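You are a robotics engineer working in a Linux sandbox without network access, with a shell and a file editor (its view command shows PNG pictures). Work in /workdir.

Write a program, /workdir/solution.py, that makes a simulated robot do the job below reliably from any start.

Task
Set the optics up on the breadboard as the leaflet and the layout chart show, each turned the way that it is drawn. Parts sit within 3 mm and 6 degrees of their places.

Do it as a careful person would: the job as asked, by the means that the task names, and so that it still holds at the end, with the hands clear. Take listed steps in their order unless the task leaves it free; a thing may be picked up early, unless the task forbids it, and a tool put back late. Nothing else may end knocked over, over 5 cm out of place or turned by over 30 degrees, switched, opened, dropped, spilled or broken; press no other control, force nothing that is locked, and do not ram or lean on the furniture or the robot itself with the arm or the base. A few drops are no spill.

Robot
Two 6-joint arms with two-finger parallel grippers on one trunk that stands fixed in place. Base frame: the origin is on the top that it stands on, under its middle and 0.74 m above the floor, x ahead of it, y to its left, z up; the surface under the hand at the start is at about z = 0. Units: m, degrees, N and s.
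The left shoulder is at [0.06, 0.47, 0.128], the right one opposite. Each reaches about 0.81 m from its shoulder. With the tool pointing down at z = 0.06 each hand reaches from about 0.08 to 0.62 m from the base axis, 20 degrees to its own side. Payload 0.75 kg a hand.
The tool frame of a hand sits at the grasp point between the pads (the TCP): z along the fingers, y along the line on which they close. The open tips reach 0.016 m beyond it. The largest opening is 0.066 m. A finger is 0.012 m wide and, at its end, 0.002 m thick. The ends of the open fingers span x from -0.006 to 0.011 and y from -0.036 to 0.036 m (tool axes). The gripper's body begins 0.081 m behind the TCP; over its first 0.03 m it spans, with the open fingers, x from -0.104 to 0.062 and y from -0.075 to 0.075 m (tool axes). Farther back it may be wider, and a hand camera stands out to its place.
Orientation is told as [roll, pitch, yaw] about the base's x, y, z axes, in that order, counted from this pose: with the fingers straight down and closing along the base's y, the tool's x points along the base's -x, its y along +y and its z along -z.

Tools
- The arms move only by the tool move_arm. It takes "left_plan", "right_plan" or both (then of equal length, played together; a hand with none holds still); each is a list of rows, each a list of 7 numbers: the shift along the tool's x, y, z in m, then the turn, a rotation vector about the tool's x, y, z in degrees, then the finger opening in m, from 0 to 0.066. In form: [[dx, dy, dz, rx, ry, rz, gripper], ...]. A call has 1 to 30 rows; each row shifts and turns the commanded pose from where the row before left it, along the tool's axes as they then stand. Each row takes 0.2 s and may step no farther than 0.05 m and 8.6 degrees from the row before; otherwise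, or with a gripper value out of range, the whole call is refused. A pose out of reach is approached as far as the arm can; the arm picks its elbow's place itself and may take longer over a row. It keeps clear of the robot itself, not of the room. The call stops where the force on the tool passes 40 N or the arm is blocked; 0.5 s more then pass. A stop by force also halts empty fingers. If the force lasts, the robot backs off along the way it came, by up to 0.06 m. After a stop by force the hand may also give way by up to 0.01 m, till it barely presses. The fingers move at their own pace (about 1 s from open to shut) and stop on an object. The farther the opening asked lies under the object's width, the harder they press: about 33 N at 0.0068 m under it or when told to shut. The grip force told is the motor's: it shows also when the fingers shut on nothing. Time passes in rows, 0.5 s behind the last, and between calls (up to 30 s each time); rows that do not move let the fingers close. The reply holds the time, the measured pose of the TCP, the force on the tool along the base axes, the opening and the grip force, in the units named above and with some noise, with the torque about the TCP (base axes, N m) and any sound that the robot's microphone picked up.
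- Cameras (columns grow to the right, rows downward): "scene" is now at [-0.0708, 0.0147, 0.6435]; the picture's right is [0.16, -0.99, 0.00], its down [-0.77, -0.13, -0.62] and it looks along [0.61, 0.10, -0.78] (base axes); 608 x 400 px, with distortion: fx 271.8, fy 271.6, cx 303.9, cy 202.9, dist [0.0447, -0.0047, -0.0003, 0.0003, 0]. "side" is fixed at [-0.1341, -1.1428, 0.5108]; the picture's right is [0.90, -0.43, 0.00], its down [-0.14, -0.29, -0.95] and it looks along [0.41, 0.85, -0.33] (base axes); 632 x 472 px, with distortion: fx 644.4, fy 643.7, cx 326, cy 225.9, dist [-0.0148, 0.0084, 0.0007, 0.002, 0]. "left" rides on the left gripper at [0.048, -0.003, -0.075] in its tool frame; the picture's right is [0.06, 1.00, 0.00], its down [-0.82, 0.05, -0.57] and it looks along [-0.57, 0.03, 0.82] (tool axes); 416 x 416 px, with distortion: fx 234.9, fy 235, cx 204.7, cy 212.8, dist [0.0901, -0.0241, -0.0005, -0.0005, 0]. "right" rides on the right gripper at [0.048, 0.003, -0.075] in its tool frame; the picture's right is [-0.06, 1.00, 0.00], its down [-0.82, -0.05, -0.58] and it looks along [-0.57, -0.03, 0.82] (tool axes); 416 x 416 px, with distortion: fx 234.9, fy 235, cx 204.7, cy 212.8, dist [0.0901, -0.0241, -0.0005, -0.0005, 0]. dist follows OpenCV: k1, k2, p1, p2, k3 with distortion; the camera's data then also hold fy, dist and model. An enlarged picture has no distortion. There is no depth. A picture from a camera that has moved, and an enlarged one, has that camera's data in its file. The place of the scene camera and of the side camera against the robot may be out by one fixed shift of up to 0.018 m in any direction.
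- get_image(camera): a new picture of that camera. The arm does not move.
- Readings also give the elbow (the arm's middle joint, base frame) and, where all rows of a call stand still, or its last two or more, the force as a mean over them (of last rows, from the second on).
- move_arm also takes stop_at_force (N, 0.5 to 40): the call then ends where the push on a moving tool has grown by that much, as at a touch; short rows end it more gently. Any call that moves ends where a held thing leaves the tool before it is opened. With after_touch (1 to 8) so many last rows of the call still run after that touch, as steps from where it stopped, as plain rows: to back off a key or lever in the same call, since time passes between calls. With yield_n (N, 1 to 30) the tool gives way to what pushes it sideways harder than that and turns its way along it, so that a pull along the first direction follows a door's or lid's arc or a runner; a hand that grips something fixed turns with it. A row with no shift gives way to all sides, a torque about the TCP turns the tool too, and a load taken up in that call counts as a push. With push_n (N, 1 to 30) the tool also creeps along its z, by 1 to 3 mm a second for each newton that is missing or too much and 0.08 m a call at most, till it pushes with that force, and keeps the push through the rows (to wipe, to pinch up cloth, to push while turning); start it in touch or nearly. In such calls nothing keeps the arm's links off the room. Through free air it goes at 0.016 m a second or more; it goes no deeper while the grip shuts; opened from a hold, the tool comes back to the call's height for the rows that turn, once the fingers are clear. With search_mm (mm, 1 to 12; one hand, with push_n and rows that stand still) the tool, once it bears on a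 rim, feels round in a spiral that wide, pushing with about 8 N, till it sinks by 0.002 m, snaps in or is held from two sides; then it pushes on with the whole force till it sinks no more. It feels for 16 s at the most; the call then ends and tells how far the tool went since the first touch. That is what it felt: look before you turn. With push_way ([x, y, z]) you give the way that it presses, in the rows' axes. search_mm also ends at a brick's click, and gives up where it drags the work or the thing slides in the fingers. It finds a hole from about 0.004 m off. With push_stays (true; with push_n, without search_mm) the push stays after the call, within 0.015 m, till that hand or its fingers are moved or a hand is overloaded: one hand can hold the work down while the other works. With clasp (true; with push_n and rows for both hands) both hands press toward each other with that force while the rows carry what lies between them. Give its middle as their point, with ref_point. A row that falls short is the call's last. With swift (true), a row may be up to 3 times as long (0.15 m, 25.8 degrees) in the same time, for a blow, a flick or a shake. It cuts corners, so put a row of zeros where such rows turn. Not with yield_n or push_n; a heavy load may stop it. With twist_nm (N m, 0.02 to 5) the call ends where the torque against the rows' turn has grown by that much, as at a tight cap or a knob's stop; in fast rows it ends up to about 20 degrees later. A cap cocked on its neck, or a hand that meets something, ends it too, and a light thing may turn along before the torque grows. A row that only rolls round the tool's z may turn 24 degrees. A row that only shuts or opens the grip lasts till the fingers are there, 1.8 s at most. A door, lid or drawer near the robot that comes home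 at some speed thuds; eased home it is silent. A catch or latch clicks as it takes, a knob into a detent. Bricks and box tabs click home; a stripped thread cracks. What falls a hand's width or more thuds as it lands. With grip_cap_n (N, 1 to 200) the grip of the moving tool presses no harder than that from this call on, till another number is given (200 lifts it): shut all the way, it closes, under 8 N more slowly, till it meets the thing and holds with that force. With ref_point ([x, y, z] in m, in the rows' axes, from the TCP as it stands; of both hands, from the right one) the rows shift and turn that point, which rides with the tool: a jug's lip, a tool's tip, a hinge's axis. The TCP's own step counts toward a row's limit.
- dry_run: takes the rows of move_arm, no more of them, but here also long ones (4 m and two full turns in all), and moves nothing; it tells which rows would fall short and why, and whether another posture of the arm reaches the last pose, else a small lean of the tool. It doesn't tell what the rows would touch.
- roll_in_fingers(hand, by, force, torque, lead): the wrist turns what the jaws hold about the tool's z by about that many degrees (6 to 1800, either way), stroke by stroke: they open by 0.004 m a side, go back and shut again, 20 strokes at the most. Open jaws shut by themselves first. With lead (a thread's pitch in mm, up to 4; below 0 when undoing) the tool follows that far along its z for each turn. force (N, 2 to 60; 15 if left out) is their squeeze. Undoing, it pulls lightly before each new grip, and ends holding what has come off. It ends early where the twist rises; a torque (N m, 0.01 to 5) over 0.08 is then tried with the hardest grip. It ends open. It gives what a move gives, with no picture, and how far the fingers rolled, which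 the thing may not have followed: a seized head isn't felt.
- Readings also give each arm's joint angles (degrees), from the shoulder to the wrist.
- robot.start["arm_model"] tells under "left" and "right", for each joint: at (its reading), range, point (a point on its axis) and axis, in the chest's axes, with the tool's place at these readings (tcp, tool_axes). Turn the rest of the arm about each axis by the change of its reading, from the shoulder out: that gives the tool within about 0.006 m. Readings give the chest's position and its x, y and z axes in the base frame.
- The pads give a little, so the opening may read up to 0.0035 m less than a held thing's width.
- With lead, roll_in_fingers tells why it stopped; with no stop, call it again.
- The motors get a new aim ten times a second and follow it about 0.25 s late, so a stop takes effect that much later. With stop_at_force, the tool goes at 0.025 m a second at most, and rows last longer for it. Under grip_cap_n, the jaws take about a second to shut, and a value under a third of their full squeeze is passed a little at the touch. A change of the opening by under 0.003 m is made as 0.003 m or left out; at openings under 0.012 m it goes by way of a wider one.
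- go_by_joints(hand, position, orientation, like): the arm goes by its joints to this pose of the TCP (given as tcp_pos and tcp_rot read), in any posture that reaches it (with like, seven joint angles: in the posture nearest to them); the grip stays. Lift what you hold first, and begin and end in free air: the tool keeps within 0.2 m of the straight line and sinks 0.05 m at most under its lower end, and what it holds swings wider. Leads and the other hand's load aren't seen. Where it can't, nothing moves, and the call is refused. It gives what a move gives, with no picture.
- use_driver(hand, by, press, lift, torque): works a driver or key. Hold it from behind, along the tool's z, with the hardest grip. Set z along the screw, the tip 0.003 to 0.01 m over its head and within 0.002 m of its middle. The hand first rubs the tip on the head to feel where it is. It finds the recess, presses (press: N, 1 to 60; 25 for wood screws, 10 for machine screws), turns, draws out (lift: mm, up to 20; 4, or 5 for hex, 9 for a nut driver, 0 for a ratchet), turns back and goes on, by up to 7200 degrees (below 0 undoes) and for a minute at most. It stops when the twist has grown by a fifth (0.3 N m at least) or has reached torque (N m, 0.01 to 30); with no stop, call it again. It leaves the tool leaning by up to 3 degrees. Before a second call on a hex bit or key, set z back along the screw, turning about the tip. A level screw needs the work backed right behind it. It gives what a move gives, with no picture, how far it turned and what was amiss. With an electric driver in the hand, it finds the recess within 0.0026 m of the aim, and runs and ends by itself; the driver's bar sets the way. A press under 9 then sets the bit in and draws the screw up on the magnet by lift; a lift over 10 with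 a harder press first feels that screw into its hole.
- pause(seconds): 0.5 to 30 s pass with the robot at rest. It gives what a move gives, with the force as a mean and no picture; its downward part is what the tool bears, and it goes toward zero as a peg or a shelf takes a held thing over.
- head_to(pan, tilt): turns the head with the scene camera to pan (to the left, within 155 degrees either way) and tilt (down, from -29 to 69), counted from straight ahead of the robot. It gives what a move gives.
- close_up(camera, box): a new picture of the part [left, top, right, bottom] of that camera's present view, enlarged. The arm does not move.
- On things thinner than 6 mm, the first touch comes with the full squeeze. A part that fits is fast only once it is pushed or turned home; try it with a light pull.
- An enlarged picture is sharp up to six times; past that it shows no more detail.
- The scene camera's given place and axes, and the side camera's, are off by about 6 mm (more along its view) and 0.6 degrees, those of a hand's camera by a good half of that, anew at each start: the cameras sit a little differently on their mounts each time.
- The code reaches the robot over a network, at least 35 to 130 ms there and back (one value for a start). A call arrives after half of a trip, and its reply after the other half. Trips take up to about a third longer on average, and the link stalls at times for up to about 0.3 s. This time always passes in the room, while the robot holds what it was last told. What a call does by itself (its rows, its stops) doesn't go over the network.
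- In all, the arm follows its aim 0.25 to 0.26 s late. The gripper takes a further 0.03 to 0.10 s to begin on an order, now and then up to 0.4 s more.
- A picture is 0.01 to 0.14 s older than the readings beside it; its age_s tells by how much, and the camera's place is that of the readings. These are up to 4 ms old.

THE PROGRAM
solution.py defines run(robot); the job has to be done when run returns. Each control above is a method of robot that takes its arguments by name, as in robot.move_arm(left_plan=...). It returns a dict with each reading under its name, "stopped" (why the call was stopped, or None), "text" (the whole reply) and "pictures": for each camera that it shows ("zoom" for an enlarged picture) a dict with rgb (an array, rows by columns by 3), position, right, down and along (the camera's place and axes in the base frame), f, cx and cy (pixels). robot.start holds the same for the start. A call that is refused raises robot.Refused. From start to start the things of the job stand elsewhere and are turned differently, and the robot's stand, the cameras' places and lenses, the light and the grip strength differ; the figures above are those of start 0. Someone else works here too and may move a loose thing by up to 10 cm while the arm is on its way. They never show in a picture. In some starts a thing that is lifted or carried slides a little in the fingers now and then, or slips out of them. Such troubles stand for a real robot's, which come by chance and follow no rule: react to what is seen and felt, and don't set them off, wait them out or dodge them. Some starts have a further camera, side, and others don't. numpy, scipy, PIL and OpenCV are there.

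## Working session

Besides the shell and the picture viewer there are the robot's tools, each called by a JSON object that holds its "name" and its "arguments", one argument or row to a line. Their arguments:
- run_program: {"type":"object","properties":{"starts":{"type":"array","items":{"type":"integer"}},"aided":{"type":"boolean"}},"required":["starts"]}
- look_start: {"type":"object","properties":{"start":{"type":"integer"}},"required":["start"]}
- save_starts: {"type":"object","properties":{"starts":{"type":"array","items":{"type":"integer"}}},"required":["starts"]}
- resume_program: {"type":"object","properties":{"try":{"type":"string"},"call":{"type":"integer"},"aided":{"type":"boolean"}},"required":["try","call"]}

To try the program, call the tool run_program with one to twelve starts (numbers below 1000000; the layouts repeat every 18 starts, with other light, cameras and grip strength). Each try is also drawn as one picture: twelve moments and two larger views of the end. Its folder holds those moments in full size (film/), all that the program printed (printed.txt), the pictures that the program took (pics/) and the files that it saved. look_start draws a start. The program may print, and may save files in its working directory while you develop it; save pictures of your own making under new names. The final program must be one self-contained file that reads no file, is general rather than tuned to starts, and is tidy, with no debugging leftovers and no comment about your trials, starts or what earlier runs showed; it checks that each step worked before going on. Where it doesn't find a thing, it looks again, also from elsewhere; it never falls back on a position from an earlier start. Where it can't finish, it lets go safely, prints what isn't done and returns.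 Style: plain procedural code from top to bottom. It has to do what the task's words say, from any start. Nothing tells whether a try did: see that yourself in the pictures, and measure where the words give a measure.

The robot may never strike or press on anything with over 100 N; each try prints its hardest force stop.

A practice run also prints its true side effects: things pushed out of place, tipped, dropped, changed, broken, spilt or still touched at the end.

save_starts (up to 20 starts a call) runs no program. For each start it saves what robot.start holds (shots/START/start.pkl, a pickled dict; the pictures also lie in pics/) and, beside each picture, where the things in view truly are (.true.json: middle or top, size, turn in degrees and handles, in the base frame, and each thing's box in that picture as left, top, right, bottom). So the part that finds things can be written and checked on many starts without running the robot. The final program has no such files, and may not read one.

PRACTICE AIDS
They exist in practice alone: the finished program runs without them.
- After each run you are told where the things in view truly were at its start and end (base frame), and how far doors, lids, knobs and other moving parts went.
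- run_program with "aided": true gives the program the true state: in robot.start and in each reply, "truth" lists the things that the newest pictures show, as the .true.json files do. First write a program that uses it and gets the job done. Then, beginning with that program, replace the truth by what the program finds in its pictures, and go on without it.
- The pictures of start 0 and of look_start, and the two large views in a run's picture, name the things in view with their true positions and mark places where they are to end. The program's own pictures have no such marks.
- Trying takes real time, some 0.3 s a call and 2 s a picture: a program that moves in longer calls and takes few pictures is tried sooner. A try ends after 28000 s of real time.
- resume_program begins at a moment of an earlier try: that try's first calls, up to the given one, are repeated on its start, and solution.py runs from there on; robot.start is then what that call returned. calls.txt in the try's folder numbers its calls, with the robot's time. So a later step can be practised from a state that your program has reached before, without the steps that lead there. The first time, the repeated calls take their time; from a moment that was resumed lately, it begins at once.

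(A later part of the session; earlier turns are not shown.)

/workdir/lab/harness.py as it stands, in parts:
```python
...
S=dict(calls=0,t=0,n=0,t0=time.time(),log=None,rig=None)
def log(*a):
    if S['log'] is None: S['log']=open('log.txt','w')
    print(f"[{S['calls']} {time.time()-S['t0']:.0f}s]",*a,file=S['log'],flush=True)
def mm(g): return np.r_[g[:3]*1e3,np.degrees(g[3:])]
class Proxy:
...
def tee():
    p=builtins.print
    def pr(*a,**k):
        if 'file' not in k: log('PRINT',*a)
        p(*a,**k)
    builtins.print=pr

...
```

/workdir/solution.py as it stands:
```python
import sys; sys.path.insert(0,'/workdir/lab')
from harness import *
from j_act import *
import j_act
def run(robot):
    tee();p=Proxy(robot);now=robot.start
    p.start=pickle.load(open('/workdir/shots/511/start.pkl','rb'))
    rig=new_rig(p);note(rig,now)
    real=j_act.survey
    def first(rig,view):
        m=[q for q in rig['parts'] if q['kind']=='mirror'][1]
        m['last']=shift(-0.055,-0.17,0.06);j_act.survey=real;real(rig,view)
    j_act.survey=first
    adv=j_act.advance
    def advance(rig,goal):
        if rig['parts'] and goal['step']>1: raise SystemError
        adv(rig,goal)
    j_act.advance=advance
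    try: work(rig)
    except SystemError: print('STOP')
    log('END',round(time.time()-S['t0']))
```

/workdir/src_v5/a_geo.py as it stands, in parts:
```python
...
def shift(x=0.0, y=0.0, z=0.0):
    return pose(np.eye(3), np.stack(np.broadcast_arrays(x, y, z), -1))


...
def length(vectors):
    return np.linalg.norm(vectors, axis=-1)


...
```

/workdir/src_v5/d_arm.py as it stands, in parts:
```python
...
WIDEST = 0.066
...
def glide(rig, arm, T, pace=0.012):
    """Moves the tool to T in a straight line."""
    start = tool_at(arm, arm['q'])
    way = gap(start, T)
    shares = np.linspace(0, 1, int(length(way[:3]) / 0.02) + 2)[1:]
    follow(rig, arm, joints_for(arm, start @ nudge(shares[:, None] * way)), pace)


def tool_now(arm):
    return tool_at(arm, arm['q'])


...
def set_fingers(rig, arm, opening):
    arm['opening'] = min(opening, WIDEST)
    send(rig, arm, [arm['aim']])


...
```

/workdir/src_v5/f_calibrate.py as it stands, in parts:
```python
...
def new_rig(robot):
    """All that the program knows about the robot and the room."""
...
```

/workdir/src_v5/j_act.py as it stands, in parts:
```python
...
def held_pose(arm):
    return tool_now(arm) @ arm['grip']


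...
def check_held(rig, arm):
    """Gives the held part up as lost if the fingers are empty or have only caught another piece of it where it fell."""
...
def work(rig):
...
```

{"name": "resume_program", "arguments": {
  "try": "050_start511",
  "call": 832
}}

```text
start 511: the program ran to its end; ended at 1477 s after 200 calls; force stops 0; side effects: none; picture: runs/053_start511/film.png
truly, at the start (base frame, m): fibre collimator middle [0.185, -0.417, 0.039], turned -104.0 degrees; half-wave plate middle [0.207, 0.295, 0.041], turned 30.0 degrees; brass iris middle [0.538, -0.037, 0.045], turned 43.0 degrees; silver mirror middle [0.204, 0.437, 0.012], turned 7.0 degrees; silver mirror middle [0.247, -0.499, 0.019], turned -16.0 degrees; silver mirror middle [0.348, 0.062, 0.029], turned -15.0 degrees; quarter-wave plate middle [0.202, -0.142, 0.041], turned 119.0 degrees; focusing lens middle [0.383, 0.151, 0.053], turned -52.0 degrees; red photodiode middle [0.511, 0.08, 0.047], turned 86.0 degrees; beam dump middle [0.289, -0.381, 0.039], turned -97.0 degrees; optical isolator middle [0.102, -0.178, 0.013], turned 128.0 degrees; splitter cube middle [0.259, 0.534, 0.015], turned 38.0 degrees; vapour cell middle [0.128, -0.278, 0.014], turned -31.0 degrees; magnetic shield middle [0.484, 0.484, 0.017], turned 43.0 degrees; filter block middle [0.42, -0.37, 0.018], turned -41.0 degrees; leaflet middle [0.659, 0.283, 0.133], turned -90.0 degrees
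truly, at the end (base frame, m): fibre collimator middle [0.46, 0.219, 0.06], turned 0.0 degrees; half-wave plate middle [0.46, 0.08, 0.061], turned -180.0 degrees; brass iris middle [0.46, 0.01, 0.065], turned 1.0 degrees; silver mirror middle [0.3, -0.125, 0.062], turned 135.0 degrees; silver mirror middle [0.466, -0.125, 0.062], turned -135.0 degrees; silver mirror middle [0.348, 0.062, 0.029], turned -15.0 degrees; quarter-wave plate middle [0.202, -0.142, 0.041], turned 119.0 degrees; focusing lens middle [0.36, -0.05, 0.061], turned -90.0 degrees; red photodiode middle [0.411, -0.05, 0.067], turned -90.0 degrees; beam dump middle [0.289, -0.381, 0.039], turned -97.0 degrees; optical isolator middle [0.46, 0.15, 0.083], turned -90.0 degrees; splitter cube middle [0.259, 0.534, 0.015], turned 38.0 degrees; vapour cell middle [0.128, -0.278, 0.014], turned -31.0 degrees; magnetic shield middle [0.484, 0.484, 0.017], turned 43.0 degrees; filter block middle [0.42, -0.37, 0.018], turned -41.0 degrees
STOP
```

```bash
cd /workdir; cp lab/solution_v5.py solution.py; cut -c1-200 runs/053_start511/log.txt | head -70; ls runs/053_start511/dbg | head -40
```

```text
[83 421s] exam splitter cube share 0.86 score 252 [-100.5  484.7   15.3    1.     1.   220.3]
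[86 424s] exam photodiode share 0.63 score 116 [ 51.3 -99.7  66.7   1.    1.  206.8]
[89 426s] exam isolator share 0.65 score 162 [ 99.9  99.4  82.9   1.    1.  192.7]
[92 428s] exam fibre collimator share 0.58 score 103 [ 99.9 168.7  59.2   1.    1.  163.4]
[95 430s] exam quarter-wave plate share 0.68 score 114 [-158.1 -191.6   39.9    1.     1.   146.1]
[98 432s] exam half-wave plate share 0.65 score 77 [ 99.6  29.8  60.5   1.    1.  112. ]
[101 434s] exam iris share 0.64 score 113 [100.4 -39.4  65.3   1.    1.   96.7]
[106 438s] exam filter share 0.67 score 158 [  59.9 -420.6   16.9    1.     1.    94. ]
[109 489s] exam mirror share 0.65 score 237 [ 104.8 -174.9   60.9    1.     1.   342.4]
[115 495s] exam beam dump share 0.70 score 250 [ -69.8 -430.7   40.2    2.     1.   340.2]
[121 505s] exam mirror share 0.63 score 229 [ -41.8 -182.6   72.7    2.     1.   328.6]
[126 509s] exam shield share 0.71 score 176 [125.  434.4  15.4   1.    1.  228.2]
[129 511s] exam lens share 0.68 score 104 [  -0.2 -100.1   61.6    1.     1.   167.5]
[134 516s] exam vapour cell share 0.64 score 182 [-232.1 -328.7   13.8    1.     1.   142.6]
[140 526s] exam mirror share 0.19 score -84 [ -18.7 -199.4   54.8    2.     1.    96.7]
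[149 544s] exam mirror share 0.66 score 192 [-12.5  11.   29.1   2.   -0.2 139.6]
[149 544s] SNAP
[156 549s] askew iris [-0.5  0.3 -0.1 -0.  -0.   0.4] 0.57 10
[156 549s] askew half-wave plate [-0.2 -0.6  0.  -0.  -0.   0.2] 0.65 21
[156 549s] askew isolator [-0.1  0.  -0.  -0.  -0.   0.1] 0.72 4
[156 549s] askew fibre collimator [-0.1  0.6  0.  -0.   0.  -0.4] 0.55 13
[156 549s] askew lens [-0.1  0.   0.1  0.  -0.1 -0.1] 0.77 1
[156 549s] askew photodiode [-0.3  0.1 -0.2  0.1 -0.  -1.3] 0.64 1
[156 549s] askew mirror [-1.  -0.8  0.1 -0.  -0.  -0.1] 0.66 204
[156 549s] SNAP
[161 551s] askew iris [-0.5  0.3 -0.1 -0.  -0.   0.2] 0.56 9
[161 551s] askew half-wave plate [-0.2 -0.6  0.   0.  -0.   0.2] 0.67 16
[161 551s] askew isolator [-0.1 -0.   0.  -0.   0.   0.1] 0.72 3
[161 551s] askew fibre collimator [-0.1  0.6  0.  -0.   0.  -0.3] 0.55 14
[161 551s] askew lens [-0.1  0.   0.1  0.  -0.1 -0.1] 0.77 1
[161 551s] askew photodiode [-0.3  0.  -0.2  0.1 -0.  -1.3] 0.64 -4
[161 551s] askew mirror [-1.1 -0.8  0.1 -0.   0.  -0.1] 0.67 212
[161 593s] MOVE mirror right cost 2.1 w38 tilt 17>0 from [ -55.4 -168.6   35.6] up0.95 to [ -55. -170.   20.] up1.00
[164 602s] look mirror share 0.79 score 265
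[164 602s] slant [0. 0. 0. 0. 0. 0.]
[166 602s] glide [ 0.3 -0.4 -1.8  0.4  0.   0.2]
[168 603s] look mirror share 0.76 score 251
[168 603s] slant [0. 0. 0. 0. 0. 0.]
[169 603s] glide [ 0.7 -0.8 -1.   0.1  0.1  0. ]
[170 603s] settled [ 0.5 -0.2  0.7 -0.1  0.1  0. ]
[171 604s] shut -0.0008
[175 607s] grip mirror share 0.45 score 99 [ 1.4  1.4 -1.7  1.6 -1.1 -1.1] [0. 0. 0. 0. 0. 0.] 95
[175 607s] CARRY mirror right cost 2.0 w38 tilt 16>2 from [ -56.5 -169.5   36.5] up0.96 to [ -55. -170.   20.] up1.00
[178 611s] bench bench share 0.62 score 0 [-0.1  0.6 -0.2  0.   0.   0. ]
[179 612s] afar 0.62 [ 0.  -0.2 -0.1]
[179 612s] grip mirror share 0.77 score 388 [ 2.6  0.3  1.3 -0.5 -3.   1.8] [0. 0. 0. 0. 0. 0.] 204
[180 613s] glide [ 0.3 -0.5  0.1 -0.1 -0.   0.1]
[182 614s] bench bench share 0.62 score 0 [-0.2  0.3 -0.2  0.   0.   0. ]
[183 615s] afar 0.64 [-0.  -0.1  0. ]
[183 615s] grip mirror share 0.77 score 440 [-0.1  0.  -0.   0.   0.  -0. ] [-0.   0.1  0.   0.1  0.   0. ] -1
[183 615s] sink 8.2 1.3 [0.17, -0.23] 0
[184 616s] sink 2.7 0.4 [-0.07, 0.05] 0
[185 616s] sink -1.4 1.1 [-0.11, -0.2] 0
[186 616s] sink -1.4 1.1 [-0.08, -0.21] 2
[187 617s] sink -1.5 0.4 [0.06, 0.05] 3
[188 617s] sink -3.8 0.6 [0.04, 0.12] 7
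[189 618s] down [-0.2 -0.2  0.6  0.1  0.1 -0.3]
[191 619s] grip mirror share 0.75 score 263 [-0.1 -0.1  0.2 -0.  -0.   0. ] [-0.   0.   0.2  0.  -0.  -0. ] -1
[191 619s] home True [ 0.3 -0.2  0.7 -0.   0.1 -0.3]
[197 622s] look mirror share 0.71 score 219
[197 622s] handsaw [ 0.7 -0.1  0.6  0.   0.1 -0.4]
[197 622s] bench bench share 0.71 score 0 [-0.2  0.5 -0.   0.   0.   0. ]
[200 624s] placed [ 0.3 -0.5  0.2  0.1  0.3 -0.4]
[200 624s] PRINT STOP
[200 624s] END 624
0083_exam.jpg
0083_exam.pkl
0086_exam.jpg
0086_exam.pkl
0089_exam.jpg
0089_exam.pkl
0092_exam.jpg
0092_exam.pkl
0095_exam.jpg
0095_exam.pkl
0098_exam.jpg
0098_exam.pkl
0101_exam.jpg
0101_exam.pkl
0106_exam.jpg
0106_exam.pkl
0109_exam.jpg
0109_exam.pkl
0115_exam.jpg
0115_exam.pkl
0121_exam.jpg
0121_exam.pkl
0126_exam.jpg
0126_exam.pkl
0129_exam.jpg
0129_exam.pkl
0134_exam.jpg
0134_exam.pkl
0140_exam.jpg
0140_exam.pkl
0149_exam.jpg
0149_exam.pkl
0164_look.jpg
0164_look.pkl
0168_look.jpg
0168_look.pkl
0175_grip.jpg
0175_grip.pkl
0178_bench.jpg
0178_bench.pkl
```

```bash
cd /workdir; cat > lab/dropper.py <<'F'
import sys; sys.path.insert(0,'/workdir/lab')
from harness import *
from j_act import *
import j_act,os
KINDS=None
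def run(robot):
    tee();rig=new_rig(Proxy(robot));S['limit']=7000
    rnd=np.random.default_rng(int(os.getcwd().split('start')[-1]));done={};real=j_act.sight_seat
    def sight(rig,arm,T,depth):
        g=arm['goal']
        if g and depth and length(T[:2,3]-g['T'][:2,3])<.005 and (KINDS is None or g['kind'] in KINDS):
            n=done.setdefault(g['name'],int(rnd.integers(1,3)));done[g['name']]=n-1
            if n==1:
                d=np.r_[rnd.normal(0,.0015,2),rnd.uniform(-.004,0)]
                glide(rig,arm,shift(*d)@tool_now(arm))
                log('DROP',g['name'],mm(gap(T,held_pose(arm))))
                part=arm['held'];arm['held']=None
                set_fingers(rig,arm,min(WIDEST,arm['width']+0.008));set_fingers(rig,arm,0);arm['held']=part
                if arm['width']<arm['pinch']-0.004: check_held(rig,arm)
        return real(rig,arm,T,depth)
    j_act.sight_seat=sight
    try: work(rig)
    except SystemError: print('WATCHDOG')
    log('END',round(time.time()-S['t0']))
F
grep -n "def set_fingers" -A22 src/d_arm.py; grep -n "def send" -A32 src/d_arm.py; cp lab/dropper.py solution.py
```

```text
181:def set_fingers(rig, arm, opening):
182-    arm['opening'] = min(opening, WIDEST)
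183-    send(rig, arm, [arm['aim']])
184-
185-
186-# ------------------------------------------------------------------------------------------- keeping clear
187-
188-def hand_balls():
189-    """Balls that fill the gripper: x, y, z, radius, and the share of the opening by which each moves along y."""
190-    balls = []
191-    for z, x0, x1, inner, outer in ((15.5, -2, 8.4, 0, 1.8), (11, -4, 9.3, 0.6, 3.9), (5, -6, 10.5, 1.2, 6.6),
192-                                    (-2, -9, 12, 2, 9.8), (-10, -12, 13.5, 2.8, 13.4), (-20, -16, 16, 3.5, 18.5),
193-                                    (-31, -21, 19, 4, 24), (-43, -27, 26, 4, 27), (-56, -31, 31, 4, 29),
194-                                    (-71, -24, 24, 3, 30)):
195-        radius = (outer - inner) / 2
196-        for x in np.linspace(x0 + radius, x1 - radius, 3):
197-            balls += [(x, side * (inner + radius), z, radius, side / 2) for side in (1, -1)]
198-    balls += [(x, y, -91, 17, 0) for x, y in lattice((-21, 0, 21), np.linspace(-64, 64, 7))]
199-    balls += [(x, y, -122, 24, 0) for x, y in lattice((-91, -72), (-8, 8))]
200-    balls += [(-97, y, -103, 14, 0) for y in (-12, 0, 12)]
201-    balls += [(51, 0, -80, 18, 0), (40, 0, -100, 16, 0), (-48, 0, -108, 20, 0), (0, 0, -130, 38, 0),
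202-              (0, 0, -165, 42, 0), (0, 0, -200, 45, 0)]
203-    return np.array(balls) * (MM, MM, MM, MM, 1)
110:def send(rig, arm, aims, pace=0.04):
111-    """Leads the commanded joint angles through the aims, in rows of at most `pace` metres."""
112-    postures = [arm['aim']]
113-    before = arm['q'], arm['aim']
114-    for q in aims:
115-        count, excess = 1, np.inf
116-        while excess > 1:
117-            leg = np.linspace(postures[-1], q, count + 1)
118-            steps = gap(forward(leg[:-1]), forward(leg[1:]))
119-            excess = max(length(steps[:, :3]).max() / pace, length(steps[:, 3:]).max() / min(0.145, 8 * pace))
120-            count = int(np.ceil(count * excess))
121-        postures += list(leg[1:])
122-    for first in range(0, len(postures) - 1, 30):
123-        some = np.array(postures[first:first + 31])
124-        reply = note(rig, rig['robot'].move_arm(**{arm['hand'] + '_plan': rows_between(arm, some)}))
125-        stopped = reply['stopped'] or 'commanded pose' in reply['text']
126-        arm['aim'] = arm['q'] if stopped else some[-1]
127-        if stopped or 'out of reach' in reply['text']:
128-            raise Mishap(f"the {arm['hand']} arm {reply['stopped'] or 'fell short'}")
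129-    RAW(arm, before, aims, pace)
130-
131-
132-def aim_for(q, coming_from):
133-    """The command that brings the soft joints to rest at q."""
134-    return q - SAG * torques(q) + PLAY * ((q - coming_from) / np.radians(0.3)).clip(-1, 1)
135-
136-
137-def follow(rig, arm, path, pace=0.04):
138-    send(rig, arm, aim_for(np.array(path), np.array([arm['q'], *path[:-1]])), pace)
139-
140-
141-def glide(rig, arm, T, pace=0.012):
142-    """Moves the tool to T in a straight line."""
```

{"name": "run_program", "arguments": {
  "starts": [517,519]
}}

```text
start 517: the program ran to its end; ended at 2590 s after 1969 calls; force stops 0; side effects: none; picture: runs/054_start517/film.png
truly, at the start (base frame, m): fibre collimator middle [0.092, -0.33, 0.039], turned 116.0 degrees; half-wave plate middle [0.241, 0.244, 0.053], turned -76.0 degrees; brass iris middle [0.442, -0.148, 0.045], turned -109.0 degrees; silver mirror middle [0.328, 0.329, 0.017], turned -91.0 degrees; silver mirror middle [0.436, -0.265, 0.019], turned 156.0 degrees; silver mirror middle [0.305, 0.134, 0.029], turned 137.0 degrees; quarter-wave plate middle [0.339, 0.015, 0.053], turned -28.0 degrees; focusing lens middle [0.138, 0.154, 0.053], turned -138.0 degrees; red photodiode middle [0.111, 0.066, 0.047], turned 157.0 degrees; beam dump middle [0.259, -0.156, 0.047], turned -136.0 degrees; optical isolator middle [0.11, -0.144, 0.013], turned -2.0 degrees; splitter cube middle [0.433, 0.358, 0.015], turned 142.0 degrees; vapour cell middle [0.295, -0.346, 0.014], turned 95.0 degrees; magnetic shield middle [0.25, 0.607, 0.017], turned 170.0 degrees; filter block middle [0.424, -0.054, 0.018], turned 89.0 degrees; layout chart middle [0.569, -0.125, 0.133], turned -90.0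 degrees
truly, at the end (base frame, m): fibre collimator middle [0.36, 0.269, 0.06], turned -1.0 degrees; half-wave plate middle [0.36, 0.13, 0.061], turned 179.0 degrees; brass iris middle [0.36, 0.06, 0.065], turned 0.0 degrees; silver mirror middle [0.205, 0.283, 0.062], turned 0.0 degrees; silver mirror middle [0.199, -0.075, 0.062], turned 135.0 degrees; silver mirror middle [0.366, -0.075, 0.062], turned -135.0 degrees; quarter-wave plate middle [0.205, 0.174, 0.061], turned 1.0 degrees; focusing lens middle [0.26, 0.0, 0.061], turned -90.0 degrees; red photodiode middle [0.312, 0.0, 0.067], turned -90.0 degrees; beam dump middle [0.15, 0.0, 0.06], turned 90.0 degrees; optical isolator middle [0.36, 0.2, 0.083], turned -90.0 degrees; splitter cube middle [0.205, 0.0, 0.083], turned 90.0 degrees; vapour cell middle [0.205, 0.092, 0.083], turned -90.0 degrees; magnetic shield middle [0.206, 0.092, 0.085], turned -90.0 degrees; filter block middle [0.205, 0.224, 0.083], turned 0.0 degrees; leaflet middle [0.569, 0.325, 0.133], turned -90.0 degrees
Setback: the iris has slipped out of the fingers.
Setback: the quarter-wave plate is not where it was.
Setback: the half-wave plate has slipped out of the fingers.
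Setback: the isolator has slipped out of the fingers.
Setback: the fibre collimator has slipped out of the fingers.
Setback: the lens has slipped out of the fingers.
Setback: the photodiode has slipped out of the fingers.
Setback: the mirror has slipped out of the fingers.
Setback: the mirror has slipped out of the fingers.
Setback: the quarter-wave plate has slipped out of the fingers.
Setback: the filter does not go in.
Setback: the mirror has slipped out of the fingers.
Setback: the vapour cell has slipped out of the fingers.
Setback: the beam dump has moved.
All parts are set up as the chart shows.

start 519: the program ran to its end; ended at 2469 s after 2125 calls; force stops 0; side effects: none; picture: runs/054_start519/film.png
truly, at the start (base frame, m): fibre collimator middle [0.322, -0.362, 0.047], turned -177.0 degrees; half-wave plate middle [0.485, 0.199, 0.041], turned 54.0 degrees; brass iris middle [0.338, -0.167, 0.022], turned 175.0 degrees; silver mirror middle [0.302, 0.025, 0.029], turned 152.0 degrees; silver mirror middle [0.372, -0.061, 0.029], turned -111.0 degrees; silver mirror middle [0.217, 0.232, 0.017], turned -89.0 degrees; quarter-wave plate middle [0.481, -0.428, 0.041], turned -96.0 degrees; focusing lens middle [0.207, 0.043, 0.053], turned -159.0 degrees; red photodiode middle [0.284, 0.491, 0.047], turned -103.0 degrees; beam dump middle [0.397, -0.489, 0.039], turned -36.0 degrees; optical isolator middle [0.276, -0.455, 0.013], turned 40.0 degrees; splitter cube middle [0.106, 0.317, 0.015], turned 140.0 degrees; vapour cell middle [0.121, -0.283, 0.014], turned 33.0 degrees; magnetic shield middle [0.128, 0.171, 0.017], turned -130.0 degrees; filter block middle [0.477, -0.295, 0.018], turned 62.0 degrees; leaflet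 middle [0.619, 0.225, 0.133], turned -90.0 degrees
truly, at the end (base frame, m): fibre collimator middle [0.41, 0.169, 0.06], turned 0.0 degrees; half-wave plate middle [0.41, 0.03, 0.061], turned 0.0 degrees; brass iris middle [0.41, -0.04, 0.065], turned -1.0 degrees; silver mirror middle [0.249, -0.176, 0.062], turned 135.0 degrees; silver mirror middle [0.415, -0.176, 0.062], turned -135.0 degrees; silver mirror middle [0.254, 0.183, 0.062], turned 0.0 degrees; quarter-wave plate middle [0.255, 0.074, 0.061], turned -1.0 degrees; focusing lens middle [0.31, -0.1, 0.061], turned 90.0 degrees; red photodiode middle [0.361, -0.099, 0.067], turned -90.0 degrees; beam dump middle [0.199, -0.1, 0.06], turned 90.0 degrees; optical isolator middle [0.41, 0.1, 0.083], turned -90.0 degrees; splitter cube middle [0.256, -0.1, 0.083], turned -90.0 degrees; vapour cell middle [0.255, -0.008, 0.083], turned 90.0 degrees; magnetic shield middle [0.255, -0.009, 0.085], turned 90.0 degrees; filter block middle [0.255, 0.124, 0.083], turned 180.0 degrees
Setback: the iris has slipped out of the fingers.
Setback: the half-wave plate has slipped out of the fingers.
Setback: the isolator has slipped out of the fingers.
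Setback: the fibre collimator has slipped out of the fingers.
Setback: the lens has slipped out of the fingers.
Setback: the photodiode has slipped out of the fingers.
Setback: the right arm stopped in row 3 (right hand): the held thing left the tool; the commanded pose is now the measured one.
Setback: the mirror has slipped out of the fingers.
Setback: the mirror has slipped out of the fingers.
Setback: the quarter-wave plate has slipped out of the fingers.
Setback: the filter does not go in.
Setback: the mirror has slipped out of the fingers.
Setback: the vapour cell has slipped out of the fingers.
Setback: the beam dump has slipped out of the fingers.
Setback: the shield has slipped out of the fingers.
Setback: the vapour cell is not where it was.
All parts are set up as the chart shows.
```

```bash
cd /workdir; cp lab/solution_v5.py solution.py; for s in 517 519; do echo "== $s"; grep -E "DROP|PRINT|exam |push|MOVE" runs/054_start$s/log.txt | awk '/DROP/{f=1} f' | cut -c1-150; done
```

```text
== 517
[171 189s] DROP iris at (100, -40) mm [-3.3 -0.3 25.  -0.  -0.3 -0.1]
[176 190s] PRINT Setback: the iris has slipped out of the fingers.
[207 205s] exam iris share 0.66 score 110 [  93.1 -101.2   21.3    2.    -0.1  105.6]
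[220 212s] exam quarter-wave plate share 0.10 score -102 [ 77.3 -84.7  52.9   2.    1.    0. ]
[220 212s] PRINT Setback: the quarter-wave plate is not where it was.
[250 227s] exam quarter-wave plate share 0.73 score 168 [  49.1 -159.8   22.     2.    -0.1  167.4]
[257 266s] MOVE iris right cost 5.8 w37 tilt 41>58 from [ 85.8 -57.2  25.5] up-0.09 to [100. -40.  20.] up1.00
[301 289s] MOVE half-wave plate left cost 2.0 w37 tilt 0>0 from [-18.4 144.8  11.8] up1.00 to [100.  30.  20.] up1.00
[317 295s] DROP half-wave plate at (100, 30) mm [-1.5 -0.3 58.3  0.3 -0.1  0.1]
[319 296s] PRINT Setback: the half-wave plate has slipped out of the fingers.
[350 313s] exam half-wave plate share 0.65 score 96 [ 75.5  80.3  22.6   2.   -0.1 133.6]
[363 326s] exam mirror share 0.61 score 208 [40.9 30.9 28.6  2.  -0.2  0. ]
[363 396s] MOVE mirror left cost 7.1 w38 tilt 6>6 from [14.8 -1.8 27.7] up-0.16 to [140.2 541.9  14.5] up-0.15
[398 477s] MOVE half-wave plate left cost 7.7 w37 tilt 10>9 from [101.7  49.4  26. ] up-0.08 to [-185.    19.8   12.8] up-0.09
[432 516s] MOVE half-wave plate left cost 4.5 w37 tilt 44>50 from [-184.9   22.2   10.1] up-0.07 to [100.  30.  20.] up1.00
[478 540s] MOVE isolator left cost 3.6 w46 tilt 30>30 from [-149.5 -244.    -0.2] up1.00 to [100.  100.   69.6] up1.00
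[495 550s] DROP isolator at (100, 100) mm [-3.   0.6 39.8 -0.2  0.  -0.2]
[497 551s] PRINT Setback: the isolator has slipped out of the fingers.
[525 565s] exam isolator share 0.83 score 167 [103.  104.2  90.    1.    1.   86.5]
[532 570s] MOVE isolator left cost 2.0 w26 tilt 0>0 from [103.  104.1  77. ] up1.00 to [100.  100.   69.6] up1.00
[575 591s] MOVE fibre collimator right cost 5.0 w12 tilt 0>0 from [-170.3 -428.6    0.6] up1.00 to [-112. -100.   20.] up1.00
[616 611s] MOVE fibre collimator left cost 2.0 w34 tilt 0>0 from [-112.3  -99.6   20.9] up1.00 to [100. 170.  20.] up1.00
[632 620s] DROP fibre collimator at (100, 170) mm [ 0.2 -4.1 50.  -0.5  0.1  0.1]
[634 620s] PRINT Setback: the fibre collimator has slipped out of the fingers.
[662 633s] exam fibre collimator share 0.64 score 149 [100.2 168.6  59.4   1.    1.  182.7]
[674 641s] MOVE lens left cost 2.1 w37 tilt 0>0 from [-122.2   53.3   13.1] up1.00 to [   0. -100.   20.] up1.00
[693 649s] DROP lens at (0, -100) mm [-0.2  1.8 52.4  0.4  0.2  0.2]
[695 650s] PRINT Setback: the lens has slipped out of the fingers.
[726 670s] exam lens share 0.69 score 134 [ -15.1 -142.8   22.     2.    -0.1   93.6]
[739 678s] exam quarter-wave plate share 0.70 score 153 [  50.2 -161.2   21.9    2.    -0.1    0. ]
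[739 684s] MOVE lens right cost 7.2 w37 tilt 50>49 from [ -54.4 -133.2   25.6] up-0.09 to [  52. -100.   20.] up1.00
[785 713s] MOVE lens left cost 2.1 w37 tilt 15>15 from [  52.1 -100.    20. ] up1.00 to [   0. -100.   20.] up1.00
[826 733s] MOVE photodiode left cost 2.2 w30 tilt 15>15 from [-149.5  -33.8   -1.6] up1.00 to [  52. -100.   20.] up1.00
[842 741s] DROP photodiode at (52, -100) mm [-0.6 -1.9 49.1 -0.6 -0.4 -0.1]
[844 742s] PRINT Setback: the photodiode has slipped out of the fingers.
[875 758s] exam photodiode share 0.60 score 173 [165.1 -95.4  17.9   2.   -0.1 203.1]
[882 784s] MOVE photodiode right cost 7.6 w30 tilt 29>35 from [ 129.  -124.3   22.6] up-0.11 to [-173.6 -360.    12. ] up0.00
[916 811s] MOVE photodiode right cost 3.1 w30 tilt 45>45 from [-174.5 -361.9   12.3] up-0.01 to [  52. -100.   20.] up1.00
[960 903s] MOVE mirror left cost 5.9 w38 tilt 54>45 from [138.6 540.5  14.8] up-0.15 to [-112. -100.   20.] up1.00
[1009 994s] MOVE mirror right cost 2.1 w38 tilt 0>0 from [-111.2  -99.6   20.5] up1.00 to [ 100. -170.   20.] up1.00
[1030 1010s] DROP mirror at (100, -170) mm [-0.9 -1.3 29.7 -0.4  0.  -0.3]
[1032 1011s] PRINT Setback: the mirror has slipped out of the fingers.
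[1060 1057s] exam mirror share 0.72 score 258 [ 106.1 -175.    62.2    1.     1.   315.3]
[1072 1098s] MOVE mirror right cost 7.1 w40 tilt 7>7 from [ 165.3 -405.4   19.7] up-0.01 to [-234.1 -399.4   17.9] up0.00
[1107 1152s] MOVE mirror right cost 3.6 w16 tilt 45>45 from [-235.7 -402.4   17.9] up0.01 to [ -55. -170.   20.] up1.00
[1123 1165s] DROP mirror at (-55, -170) mm [ 2.7  0.1 54.8 -0.4 -0.  -0.1]
[1125 1166s] PRINT Setback: the mirror has slipped out of the fingers.
[1156 1217s] exam mirror share 0.63 score 228 [-197.6 -257.7   14.9    2.    -0.1   77.2]
[1163 1250s] MOVE mirror right cost 6.0 w38 tilt 39>60 from [-222.  -291.8   13.6] up-0.15 to [ -55. -170.   20.] up1.00
[1197 1324s] MOVE mirror right cost 3.8 w38 tilt 49>50 from [ 146.9 -456.8   14.8] up-0.16 to [ -55. -170.   20.] up1.00
[1241 1364s] MOVE quarter-wave plate right cost 7.4 w37 tilt 5>5 from [  81.6 -135.7   25.4] up-0.09 to [ 170.2 -465.    12.8] up-0.09
[1276 1394s] MOVE quarter-wave plate right cost 3.8 w37 tilt 50>45 from [ 167.8 -464.4   12.8] up-0.08 to [-55.  75.  20.] up1.00
[1300 1406s] DROP quarter-wave plate at (-55, 75) mm [ 0.1 -1.4 34.8  0.3  0.1  0.1]
[1302 1407s] PRINT Setback: the quarter-wave plate has slipped out of the fingers.
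[1330 1420s] exam quarter-wave plate share 0.58 score 97 [-55.3  74.9  60.5   1.    1.  127.2]
[1337 1425s] MOVE quarter-wave plate left cost 2.0 w37 tilt 0>0 from [-55.2  74.9  19.9] up1.00 to [-55.  75.  20.] up1.00
[1401 1453s] MOVE filter left cost 3.3 w16 tilt 30>30 from [ 164.6 -154.4    0.1] up1.00 to [-55.  125.   64.8] up1.00
[1423 1467s] DROP filter at (-55, 125) mm [-1.  -3.2  9.2 -0.1  0.2  0.1]
[1482 1493s] PRINT Setback: the filter does not go in.
[1516 1551s] MOVE mirror left cost 7.8 w40 tilt 20>9 from [108.7 225.7  11.6] up-0.03 to [139.8 458.1  14.5] up-0.15
[1549 1594s] MOVE mirror left cost 4.2 w38 tilt 54>45 from [138.2 456.4  15.1] up-0.16 to [-55. 175.  20.] up1.00
[1569 1608s] DROP mirror at (-55, 175) mm [-1.4 -1.1 24.1 -0.7  0.4 -0.6]
[1574 1609s] PRINT Setback: the mirror has slipped out of the fingers.
[1602 1657s] exam mirror share 0.81 score 243 [-54.3 183.4  61.6   1.    1.  222. ]
[1609 1660s] MOVE mirror left cost 2.1 w38 tilt 0>0 from [-55.1 176.   20.4] up1.00 to [-55. 175.  20.] up1.00
[1651 1682s] MOVE vapour cell right cost 2.6 w25 tilt 15>15 from [  34.8 -445.4   -0.1] up1.00 to [-55.   -8.   68.7] up1.00
[1668 1692s] DROP vapour cell at (-55, -8) mm [-3.1 -0.6 39.   0.  -0.1  0.4]
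[1670 1692s] PRINT Setback: the vapour cell has slipped out of the fingers.
[1704 1714s] exam vapour cell share 0.44 score 52 [-56.3  -7.   85.4   3.    1.   89.6]
[1711 1717s] MOVE vapour cell left cost 2.2 w25 tilt 0>0 from [-56.3  -7.   71.4] up1.00 to [-55.   -8.   68.7] up1.00
[1751 1736s] MOVE beam dump right cost 2.0 w31 tilt 1>0 from [  -1.3 -256.8    8.9] up1.00 to [-112. -100.   20.] up1.00
[1754 1738s] PRINT Setback: the beam dump has moved.
[1761 1742s] MOVE beam dump right cost 2.0 w31 tilt 1>0 from [  -1.9 -256.2    8.9] up1.00 to [-112. -100.   20.] up1.00
[1780 1752s] DROP beam dump at (-112, -100) mm [-1.6 -4.2 24.8 -0.3  0.1  0.2]
[1838 1779s] MOVE beam dump left cost 2.0 w31 tilt 10>10 from [-112.2  -99.8   20.5] up1.00 to [-112. -100.   20.] up1.00
[1885 1807s] MOVE splitter cube left cost 2.0 w30 tilt 0>0 from [174.4 258.3  -0.4] up1.00 to [ -55.  -100.    67.7] up1.00
[1906 1819s] DROP splitter cube at (-55, -100) mm [ 1.5 -0.5 12.  -0.1 -0.  -0.1]
[1927 1830s] MOVE shield left cost 2.0 w41 tilt 1>0 from [ -9.8 506.7  -0.9] up1.00 to [-55.   -8.   67.8] up1.00
[1948 1842s] DROP shield at (-55, -8) mm [-0.7  0.3 11.4  0.1 -0.  -0.1]
[1969 1854s] PRINT All parts are set up as the chart shows.
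== 519
[180 191s] DROP iris at (100, -40) mm [ 0.4  1.5 29.4  0.8  0.1  0.7]
[185 192s] PRINT Setback: the iris has slipped out of the fingers.
[216 205s] exam iris share 0.75 score 195 [ 99.9 -40.3  66.3   1.    1.  104.7]
[223 210s] MOVE iris right cost 2.4 w37 tilt 30>30 from [100.1 -40.1  21.5] up1.00 to [100. -40.  20.] up1.00
[311 244s] MOVE half-wave plate left cost 2.4 w37 tilt 15>15 from [175.9 198.7  -0.5] up1.00 to [100.  30.  20.] up1.00
[331 255s] DROP half-wave plate at (100, 30) mm [ 0.8  2.7 26.7  0.  -0.2  0.1]
[336 256s] PRINT Setback: the half-wave plate has slipped out of the fingers.
[367 269s] exam half-wave plate share 0.70 score 132 [ 99.9  31.1  60.7   1.    1.  109.1]
[374 275s] MOVE half-wave plate left cost 2.6 w37 tilt 27>26 from [100.1  31.   20.1] up1.00 to [100.  30.  20.] up1.00
[422 293s] MOVE isolator right cost 4.2 w26 tilt 0>0 from [ -33.8 -454.5   -0.2] up1.00 to [-200.  -50.    0.] up1.00
[457 312s] MOVE isolator left cost 2.2 w26 tilt 15>15 from [-201.   -51.5    0.1] up1.00 to [100.  100.   69.6] up1.00
[480 320s] DROP isolator at (100, 100) mm [-2.7 -1.6 36.7 -0.2  0.1  0.3]
[482 321s] PRINT Setback: the isolator has slipped out of the fingers.
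[513 334s] exam isolator share 0.72 score 218 [ 97.  104.9  89.2   1.    1.  161.7]
[520 339s] MOVE isolator left cost 2.2 w26 tilt 15>15 from [ 97.  104.9  76.2] up1.00 to [100.  100.   69.6] up1.00
[562 358s] MOVE fibre collimator right cost 4.4 w34 tilt 30>30 from [  11.6 -363.     7.4] up1.00 to [-55.  75.  20.] up1.00
[607 377s] MOVE fibre collimator left cost 2.0 w34 tilt 0>0 from [-54.9  74.7  20.7] up1.00 to [100. 170.  20.] up1.00
[625 385s] DROP fibre collimator at (100, 170) mm [ 0.3  2.2 54.5 -0.2 -0.   0.3]
[627 385s] PRINT Setback: the fibre collimator has slipped out of the fingers.
[661 401s] exam fibre collimator share 0.69 score 198 [ 62.7 158.7  37.9   2.   -0.3 189.5]
[668 409s] MOVE fibre collimator left cost 7.1 w34 tilt 36>28 from [ 99.1 164.9  51.4] up-0.32 to [  0.7 126.6  18.4] up0.22
[704 427s] MOVE fibre collimator left cost 2.7 w34 tilt 32>45 from [  1.2 127.8  18.6] up0.22 to [100. 170.  20.] up1.00
[749 454s] MOVE mirror right cost 6.9 w38 tilt 10>9 from [101.4 -77.   28.5] up-0.17 to [-198.1 -170.2   14.5] up-0.15
[782 471s] MOVE lens right cost 2.1 w37 tilt 15>15 from [-103.2   43.5   12.7] up1.00 to [   0. -100.   20.] up1.00
[802 480s] DROP lens at (0, -100) mm [-0.5 -0.7 26.9  0.1  0.1  0.4]
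[807 482s] PRINT Setback: the lens has slipped out of the fingers.
[841 499s] exam lens share 0.62 score 84 [   0.3 -100.2   61.3    2.     1.   180.1]
[853 505s] MOVE photodiode left cost 3.7 w20 tilt 45>45 from [-25.1 491.4  -0.5] up1.00 to [  52. -100.   20.] up1.00
[874 515s] DROP photodiode at (52, -100) mm [ 0.9  1.2 29.1 -0.1  0.3 -0.3]
[879 517s] PRINT Setback: the photodiode has slipped out of the fingers.
[910 533s] exam photodiode share 0.64 score 149 [ 52.2 -99.7  66.7   1.    1.  235.6]
[917 538s] MOVE photodiode right cost 2.0 w30 tilt 0>0 from [ 52.7 -99.6  20.3] up1.00 to [  52. -100.   20.] up1.00
[967 639s] MOVE mirror right cost 3.8 w38 tilt 54>45 from [-198.7 -170.7   13.9] up-0.15 to [ 100. -170.   20.] up1.00
[986 653s] DROP mirror at (100, -170) mm [-1.3 -1.4 28.1 -0.2  0.2  0.2]
[1003 669s] PRINT Setback: the right arm stopped in row 3 (right hand): the held thing left the tool; the commanded pose is now the measured one.
[1004 669s] PRINT Setback: the mirror has slipped out of the fingers.
[1035 719s] exam mirror share 0.78 score 294 [ 107.  -174.    62.1    1.     1.   286.8]
[1042 778s] MOVE mirror right cost 2.1 w38 tilt 0>0 from [ 100.7 -169.9   20.9] up1.00 to [ 100. -170.   20.] up1.00
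[1088 845s] MOVE mirror left cost 7.8 w38 tilt 6>6 from [-27.1 -12.3  27.8] up-0.16 to [-168.9  -13.8   14.5] up-0.15
[1122 911s] MOVE mirror right cost 4.5 w38 tilt 44>55 from [-168.5  -13.2   15.1] up-0.16 to [ -55. -170.   20.] up1.00
[1138 922s] DROP mirror at (-55, -170) mm [-1.9 -0.3 52.5  0.1  0.7 -0.4]
[1140 923s] PRINT Setback: the mirror has slipped out of the fingers.
[1175 973s] exam mirror share 0.72 score 297 [ -70.2 -233.1   20.     2.     0.   232.5]
[1182 1008s] MOVE mirror right cost 4.5 w16 tilt 45>50 from [ -28.7 -237.1   17. ] up0.00 to [ -55. -170.   20.] up1.00
[1231 1037s] MOVE quarter-wave plate right cost 2.6 w37 tilt 30>30 from [ 171.3 -427.6   -2. ] up1.00 to [-55.  75.  20.] up1.00
[1251 1046s] DROP quarter-wave plate at (-55, 75) mm [-0.8  1.2 30.8 -0.2 -0.2  0.2]
[1253 1047s] PRINT Setback: the quarter-wave plate has slipped out of the fingers.
[1287 1064s] exam quarter-wave plate share 0.74 score 123 [-58.   62.   74.8   2.    0.9  74.4]
[1294 1070s] MOVE quarter-wave plate left cost 2.1 w37 tilt 8>15 from [-54.2  76.2  36.9] up0.93 to [-55.  75.  20.] up1.00
[1361 1100s] MOVE filter right cost 2.7 w36 tilt 30>30 from [ 166.5 -294.8   -0.5] up1.00 to [-55.  125.   64.8] up1.00
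[1381 1112s] DROP filter at (-55, 125) mm [-0.4 -1.8 11.3  0.  -0.3  0.6]
[1436 1137s] PRINT Setback: the filter does not go in.
[1471 1182s] MOVE mirror left cost 7.6 w40 tilt 10>11 from [-50.6 233.6  11.2] up-0.07 to [-81.9 470.2  14.5] up-0.15
[1506 1213s] MOVE mirror left cost 4.0 w38 tilt 44>55 from [-77.1 491.5  14.7] up-0.16 to [-55. 175.  20.] up1.00
[1526 1224s] DROP mirror at (-55, 175) mm [-2.8 -0.5 24.9 -0.8  0.4 -0.4]
[1531 1225s] PRINT Setback: the mirror has slipped out of the fingers.
[1565 1278s] exam mirror share 0.77 score 411 [-128.9  221.2   16.4    2.     0.1  304.4]
[1572 1299s] MOVE mirror left cost 6.8 w38 tilt 11>20 from [-99.8 191.4  20.3] up0.09 to [-81.3 467.4   5.3] up0.32
[1605 1325s] MOVE mirror left cost 3.3 w38 tilt 43>30 from [-80.2 464.7   5.3] up0.33 to [-55. 175.  20.] up1.00
[1648 1345s] MOVE vapour cell right cost 2.2 w25 tilt 0>0 from [-188.8 -282.6   -0.2] up1.00 to [-55.   -8.   68.7] up1.00
[1663 1352s] DROP vapour cell at (-55, -8) mm [-1.2 -2.  43.6  0.1  0.3 -0.1]
[1665 1353s] PRINT Setback: the vapour cell has slipped out of the fingers.
[1696 1369s] exam vapour cell share 0.60 score 144 [-209.4   22.8   13.4    1.     1.   131.5]
[1703 1373s] MOVE vapour cell right cost 2.3 w25 tilt 15>15 from [-209.4   22.8   -0.6] up1.00 to [-55.   -8.   68.7] up1.00
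[1745 1392s] MOVE beam dump right cost 2.0 w31 tilt 0>0 from [  88.5 -488.6   -1.2] up1.00 to [-112. -100.   20.] up1.00
[1760 1399s] DROP beam dump at (-112, -100) mm [-0.9  2.3 59.1 -0.1  0.2 -0.2]
[1762 1400s] PRINT Setback: the beam dump has slipped out of the fingers.
[1796 1424s] exam beam dump share 0.72 score 213 [-103.6 -110.7   74.1    2.     0.9  230. ]
[1803 1428s] MOVE beam dump right cost 2.1 w31 tilt 22>0 from [-112.1  -98.6   37.8] up0.93 to [-112. -100.   20.] up1.00
[1847 1450s] MOVE splitter cube left cost 3.6 w30 tilt 16>15 from [-205.1  316.7   -1.2] up1.00 to [ -55.  -100.    67.7] up1.00
[1866 1460s] DROP splitter cube at (-55, -100) mm [-1.2 -1.6  7.6 -0.4 -0.3  0.2]
[1887 1469s] MOVE shield left cost 2.1 w41 tilt 14>15 from [-182.3  171.    -2.1] up1.00 to [-55.   -8.   67.8] up1.00
[1903 1478s] DROP shield at (-55, -8) mm [-2.  -2.  59.7 -0.   0.4  0.1]
[1905 1479s] PRINT Setback: the shield has slipped out of the fingers.
[1945 1504s] exam shield share 0.84 score 261 [-216.2   45.2   17.5    2.    -1.   189.3]
[1958 1519s] exam vapour cell share 0.02 score -37 [-62.3   0.2  26.9   2.    1.    0. ]
[1958 1519s] PRINT Setback: the vapour cell is not where it was.
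[1994 1544s] exam vapour cell share 0.62 score 131 [-173.   -42.6   20.8    3.     1.    33.4]
[2001 1549s] MOVE vapour cell right cost 2.4 w25 tilt 3>15 from [-170.3  -42.     7.1] up0.98 to [-55.   -8.   68.7] up1.00
[2043 1578s] MOVE shield right cost 7.1 w41 tilt 45>45 from [-216.2   45.3   33.8] up-1.00 to [ -31.8 -485.9   41.4] up0.00
[2076 1602s] MOVE shield right cost 3.2 w41 tilt 45>45 from [ -33.2 -485.8   40.6] up0.00 to [-55.   -8.   67.8] up1.00
[2125 1628s] PRINT All parts are set up as the chart shows.
```

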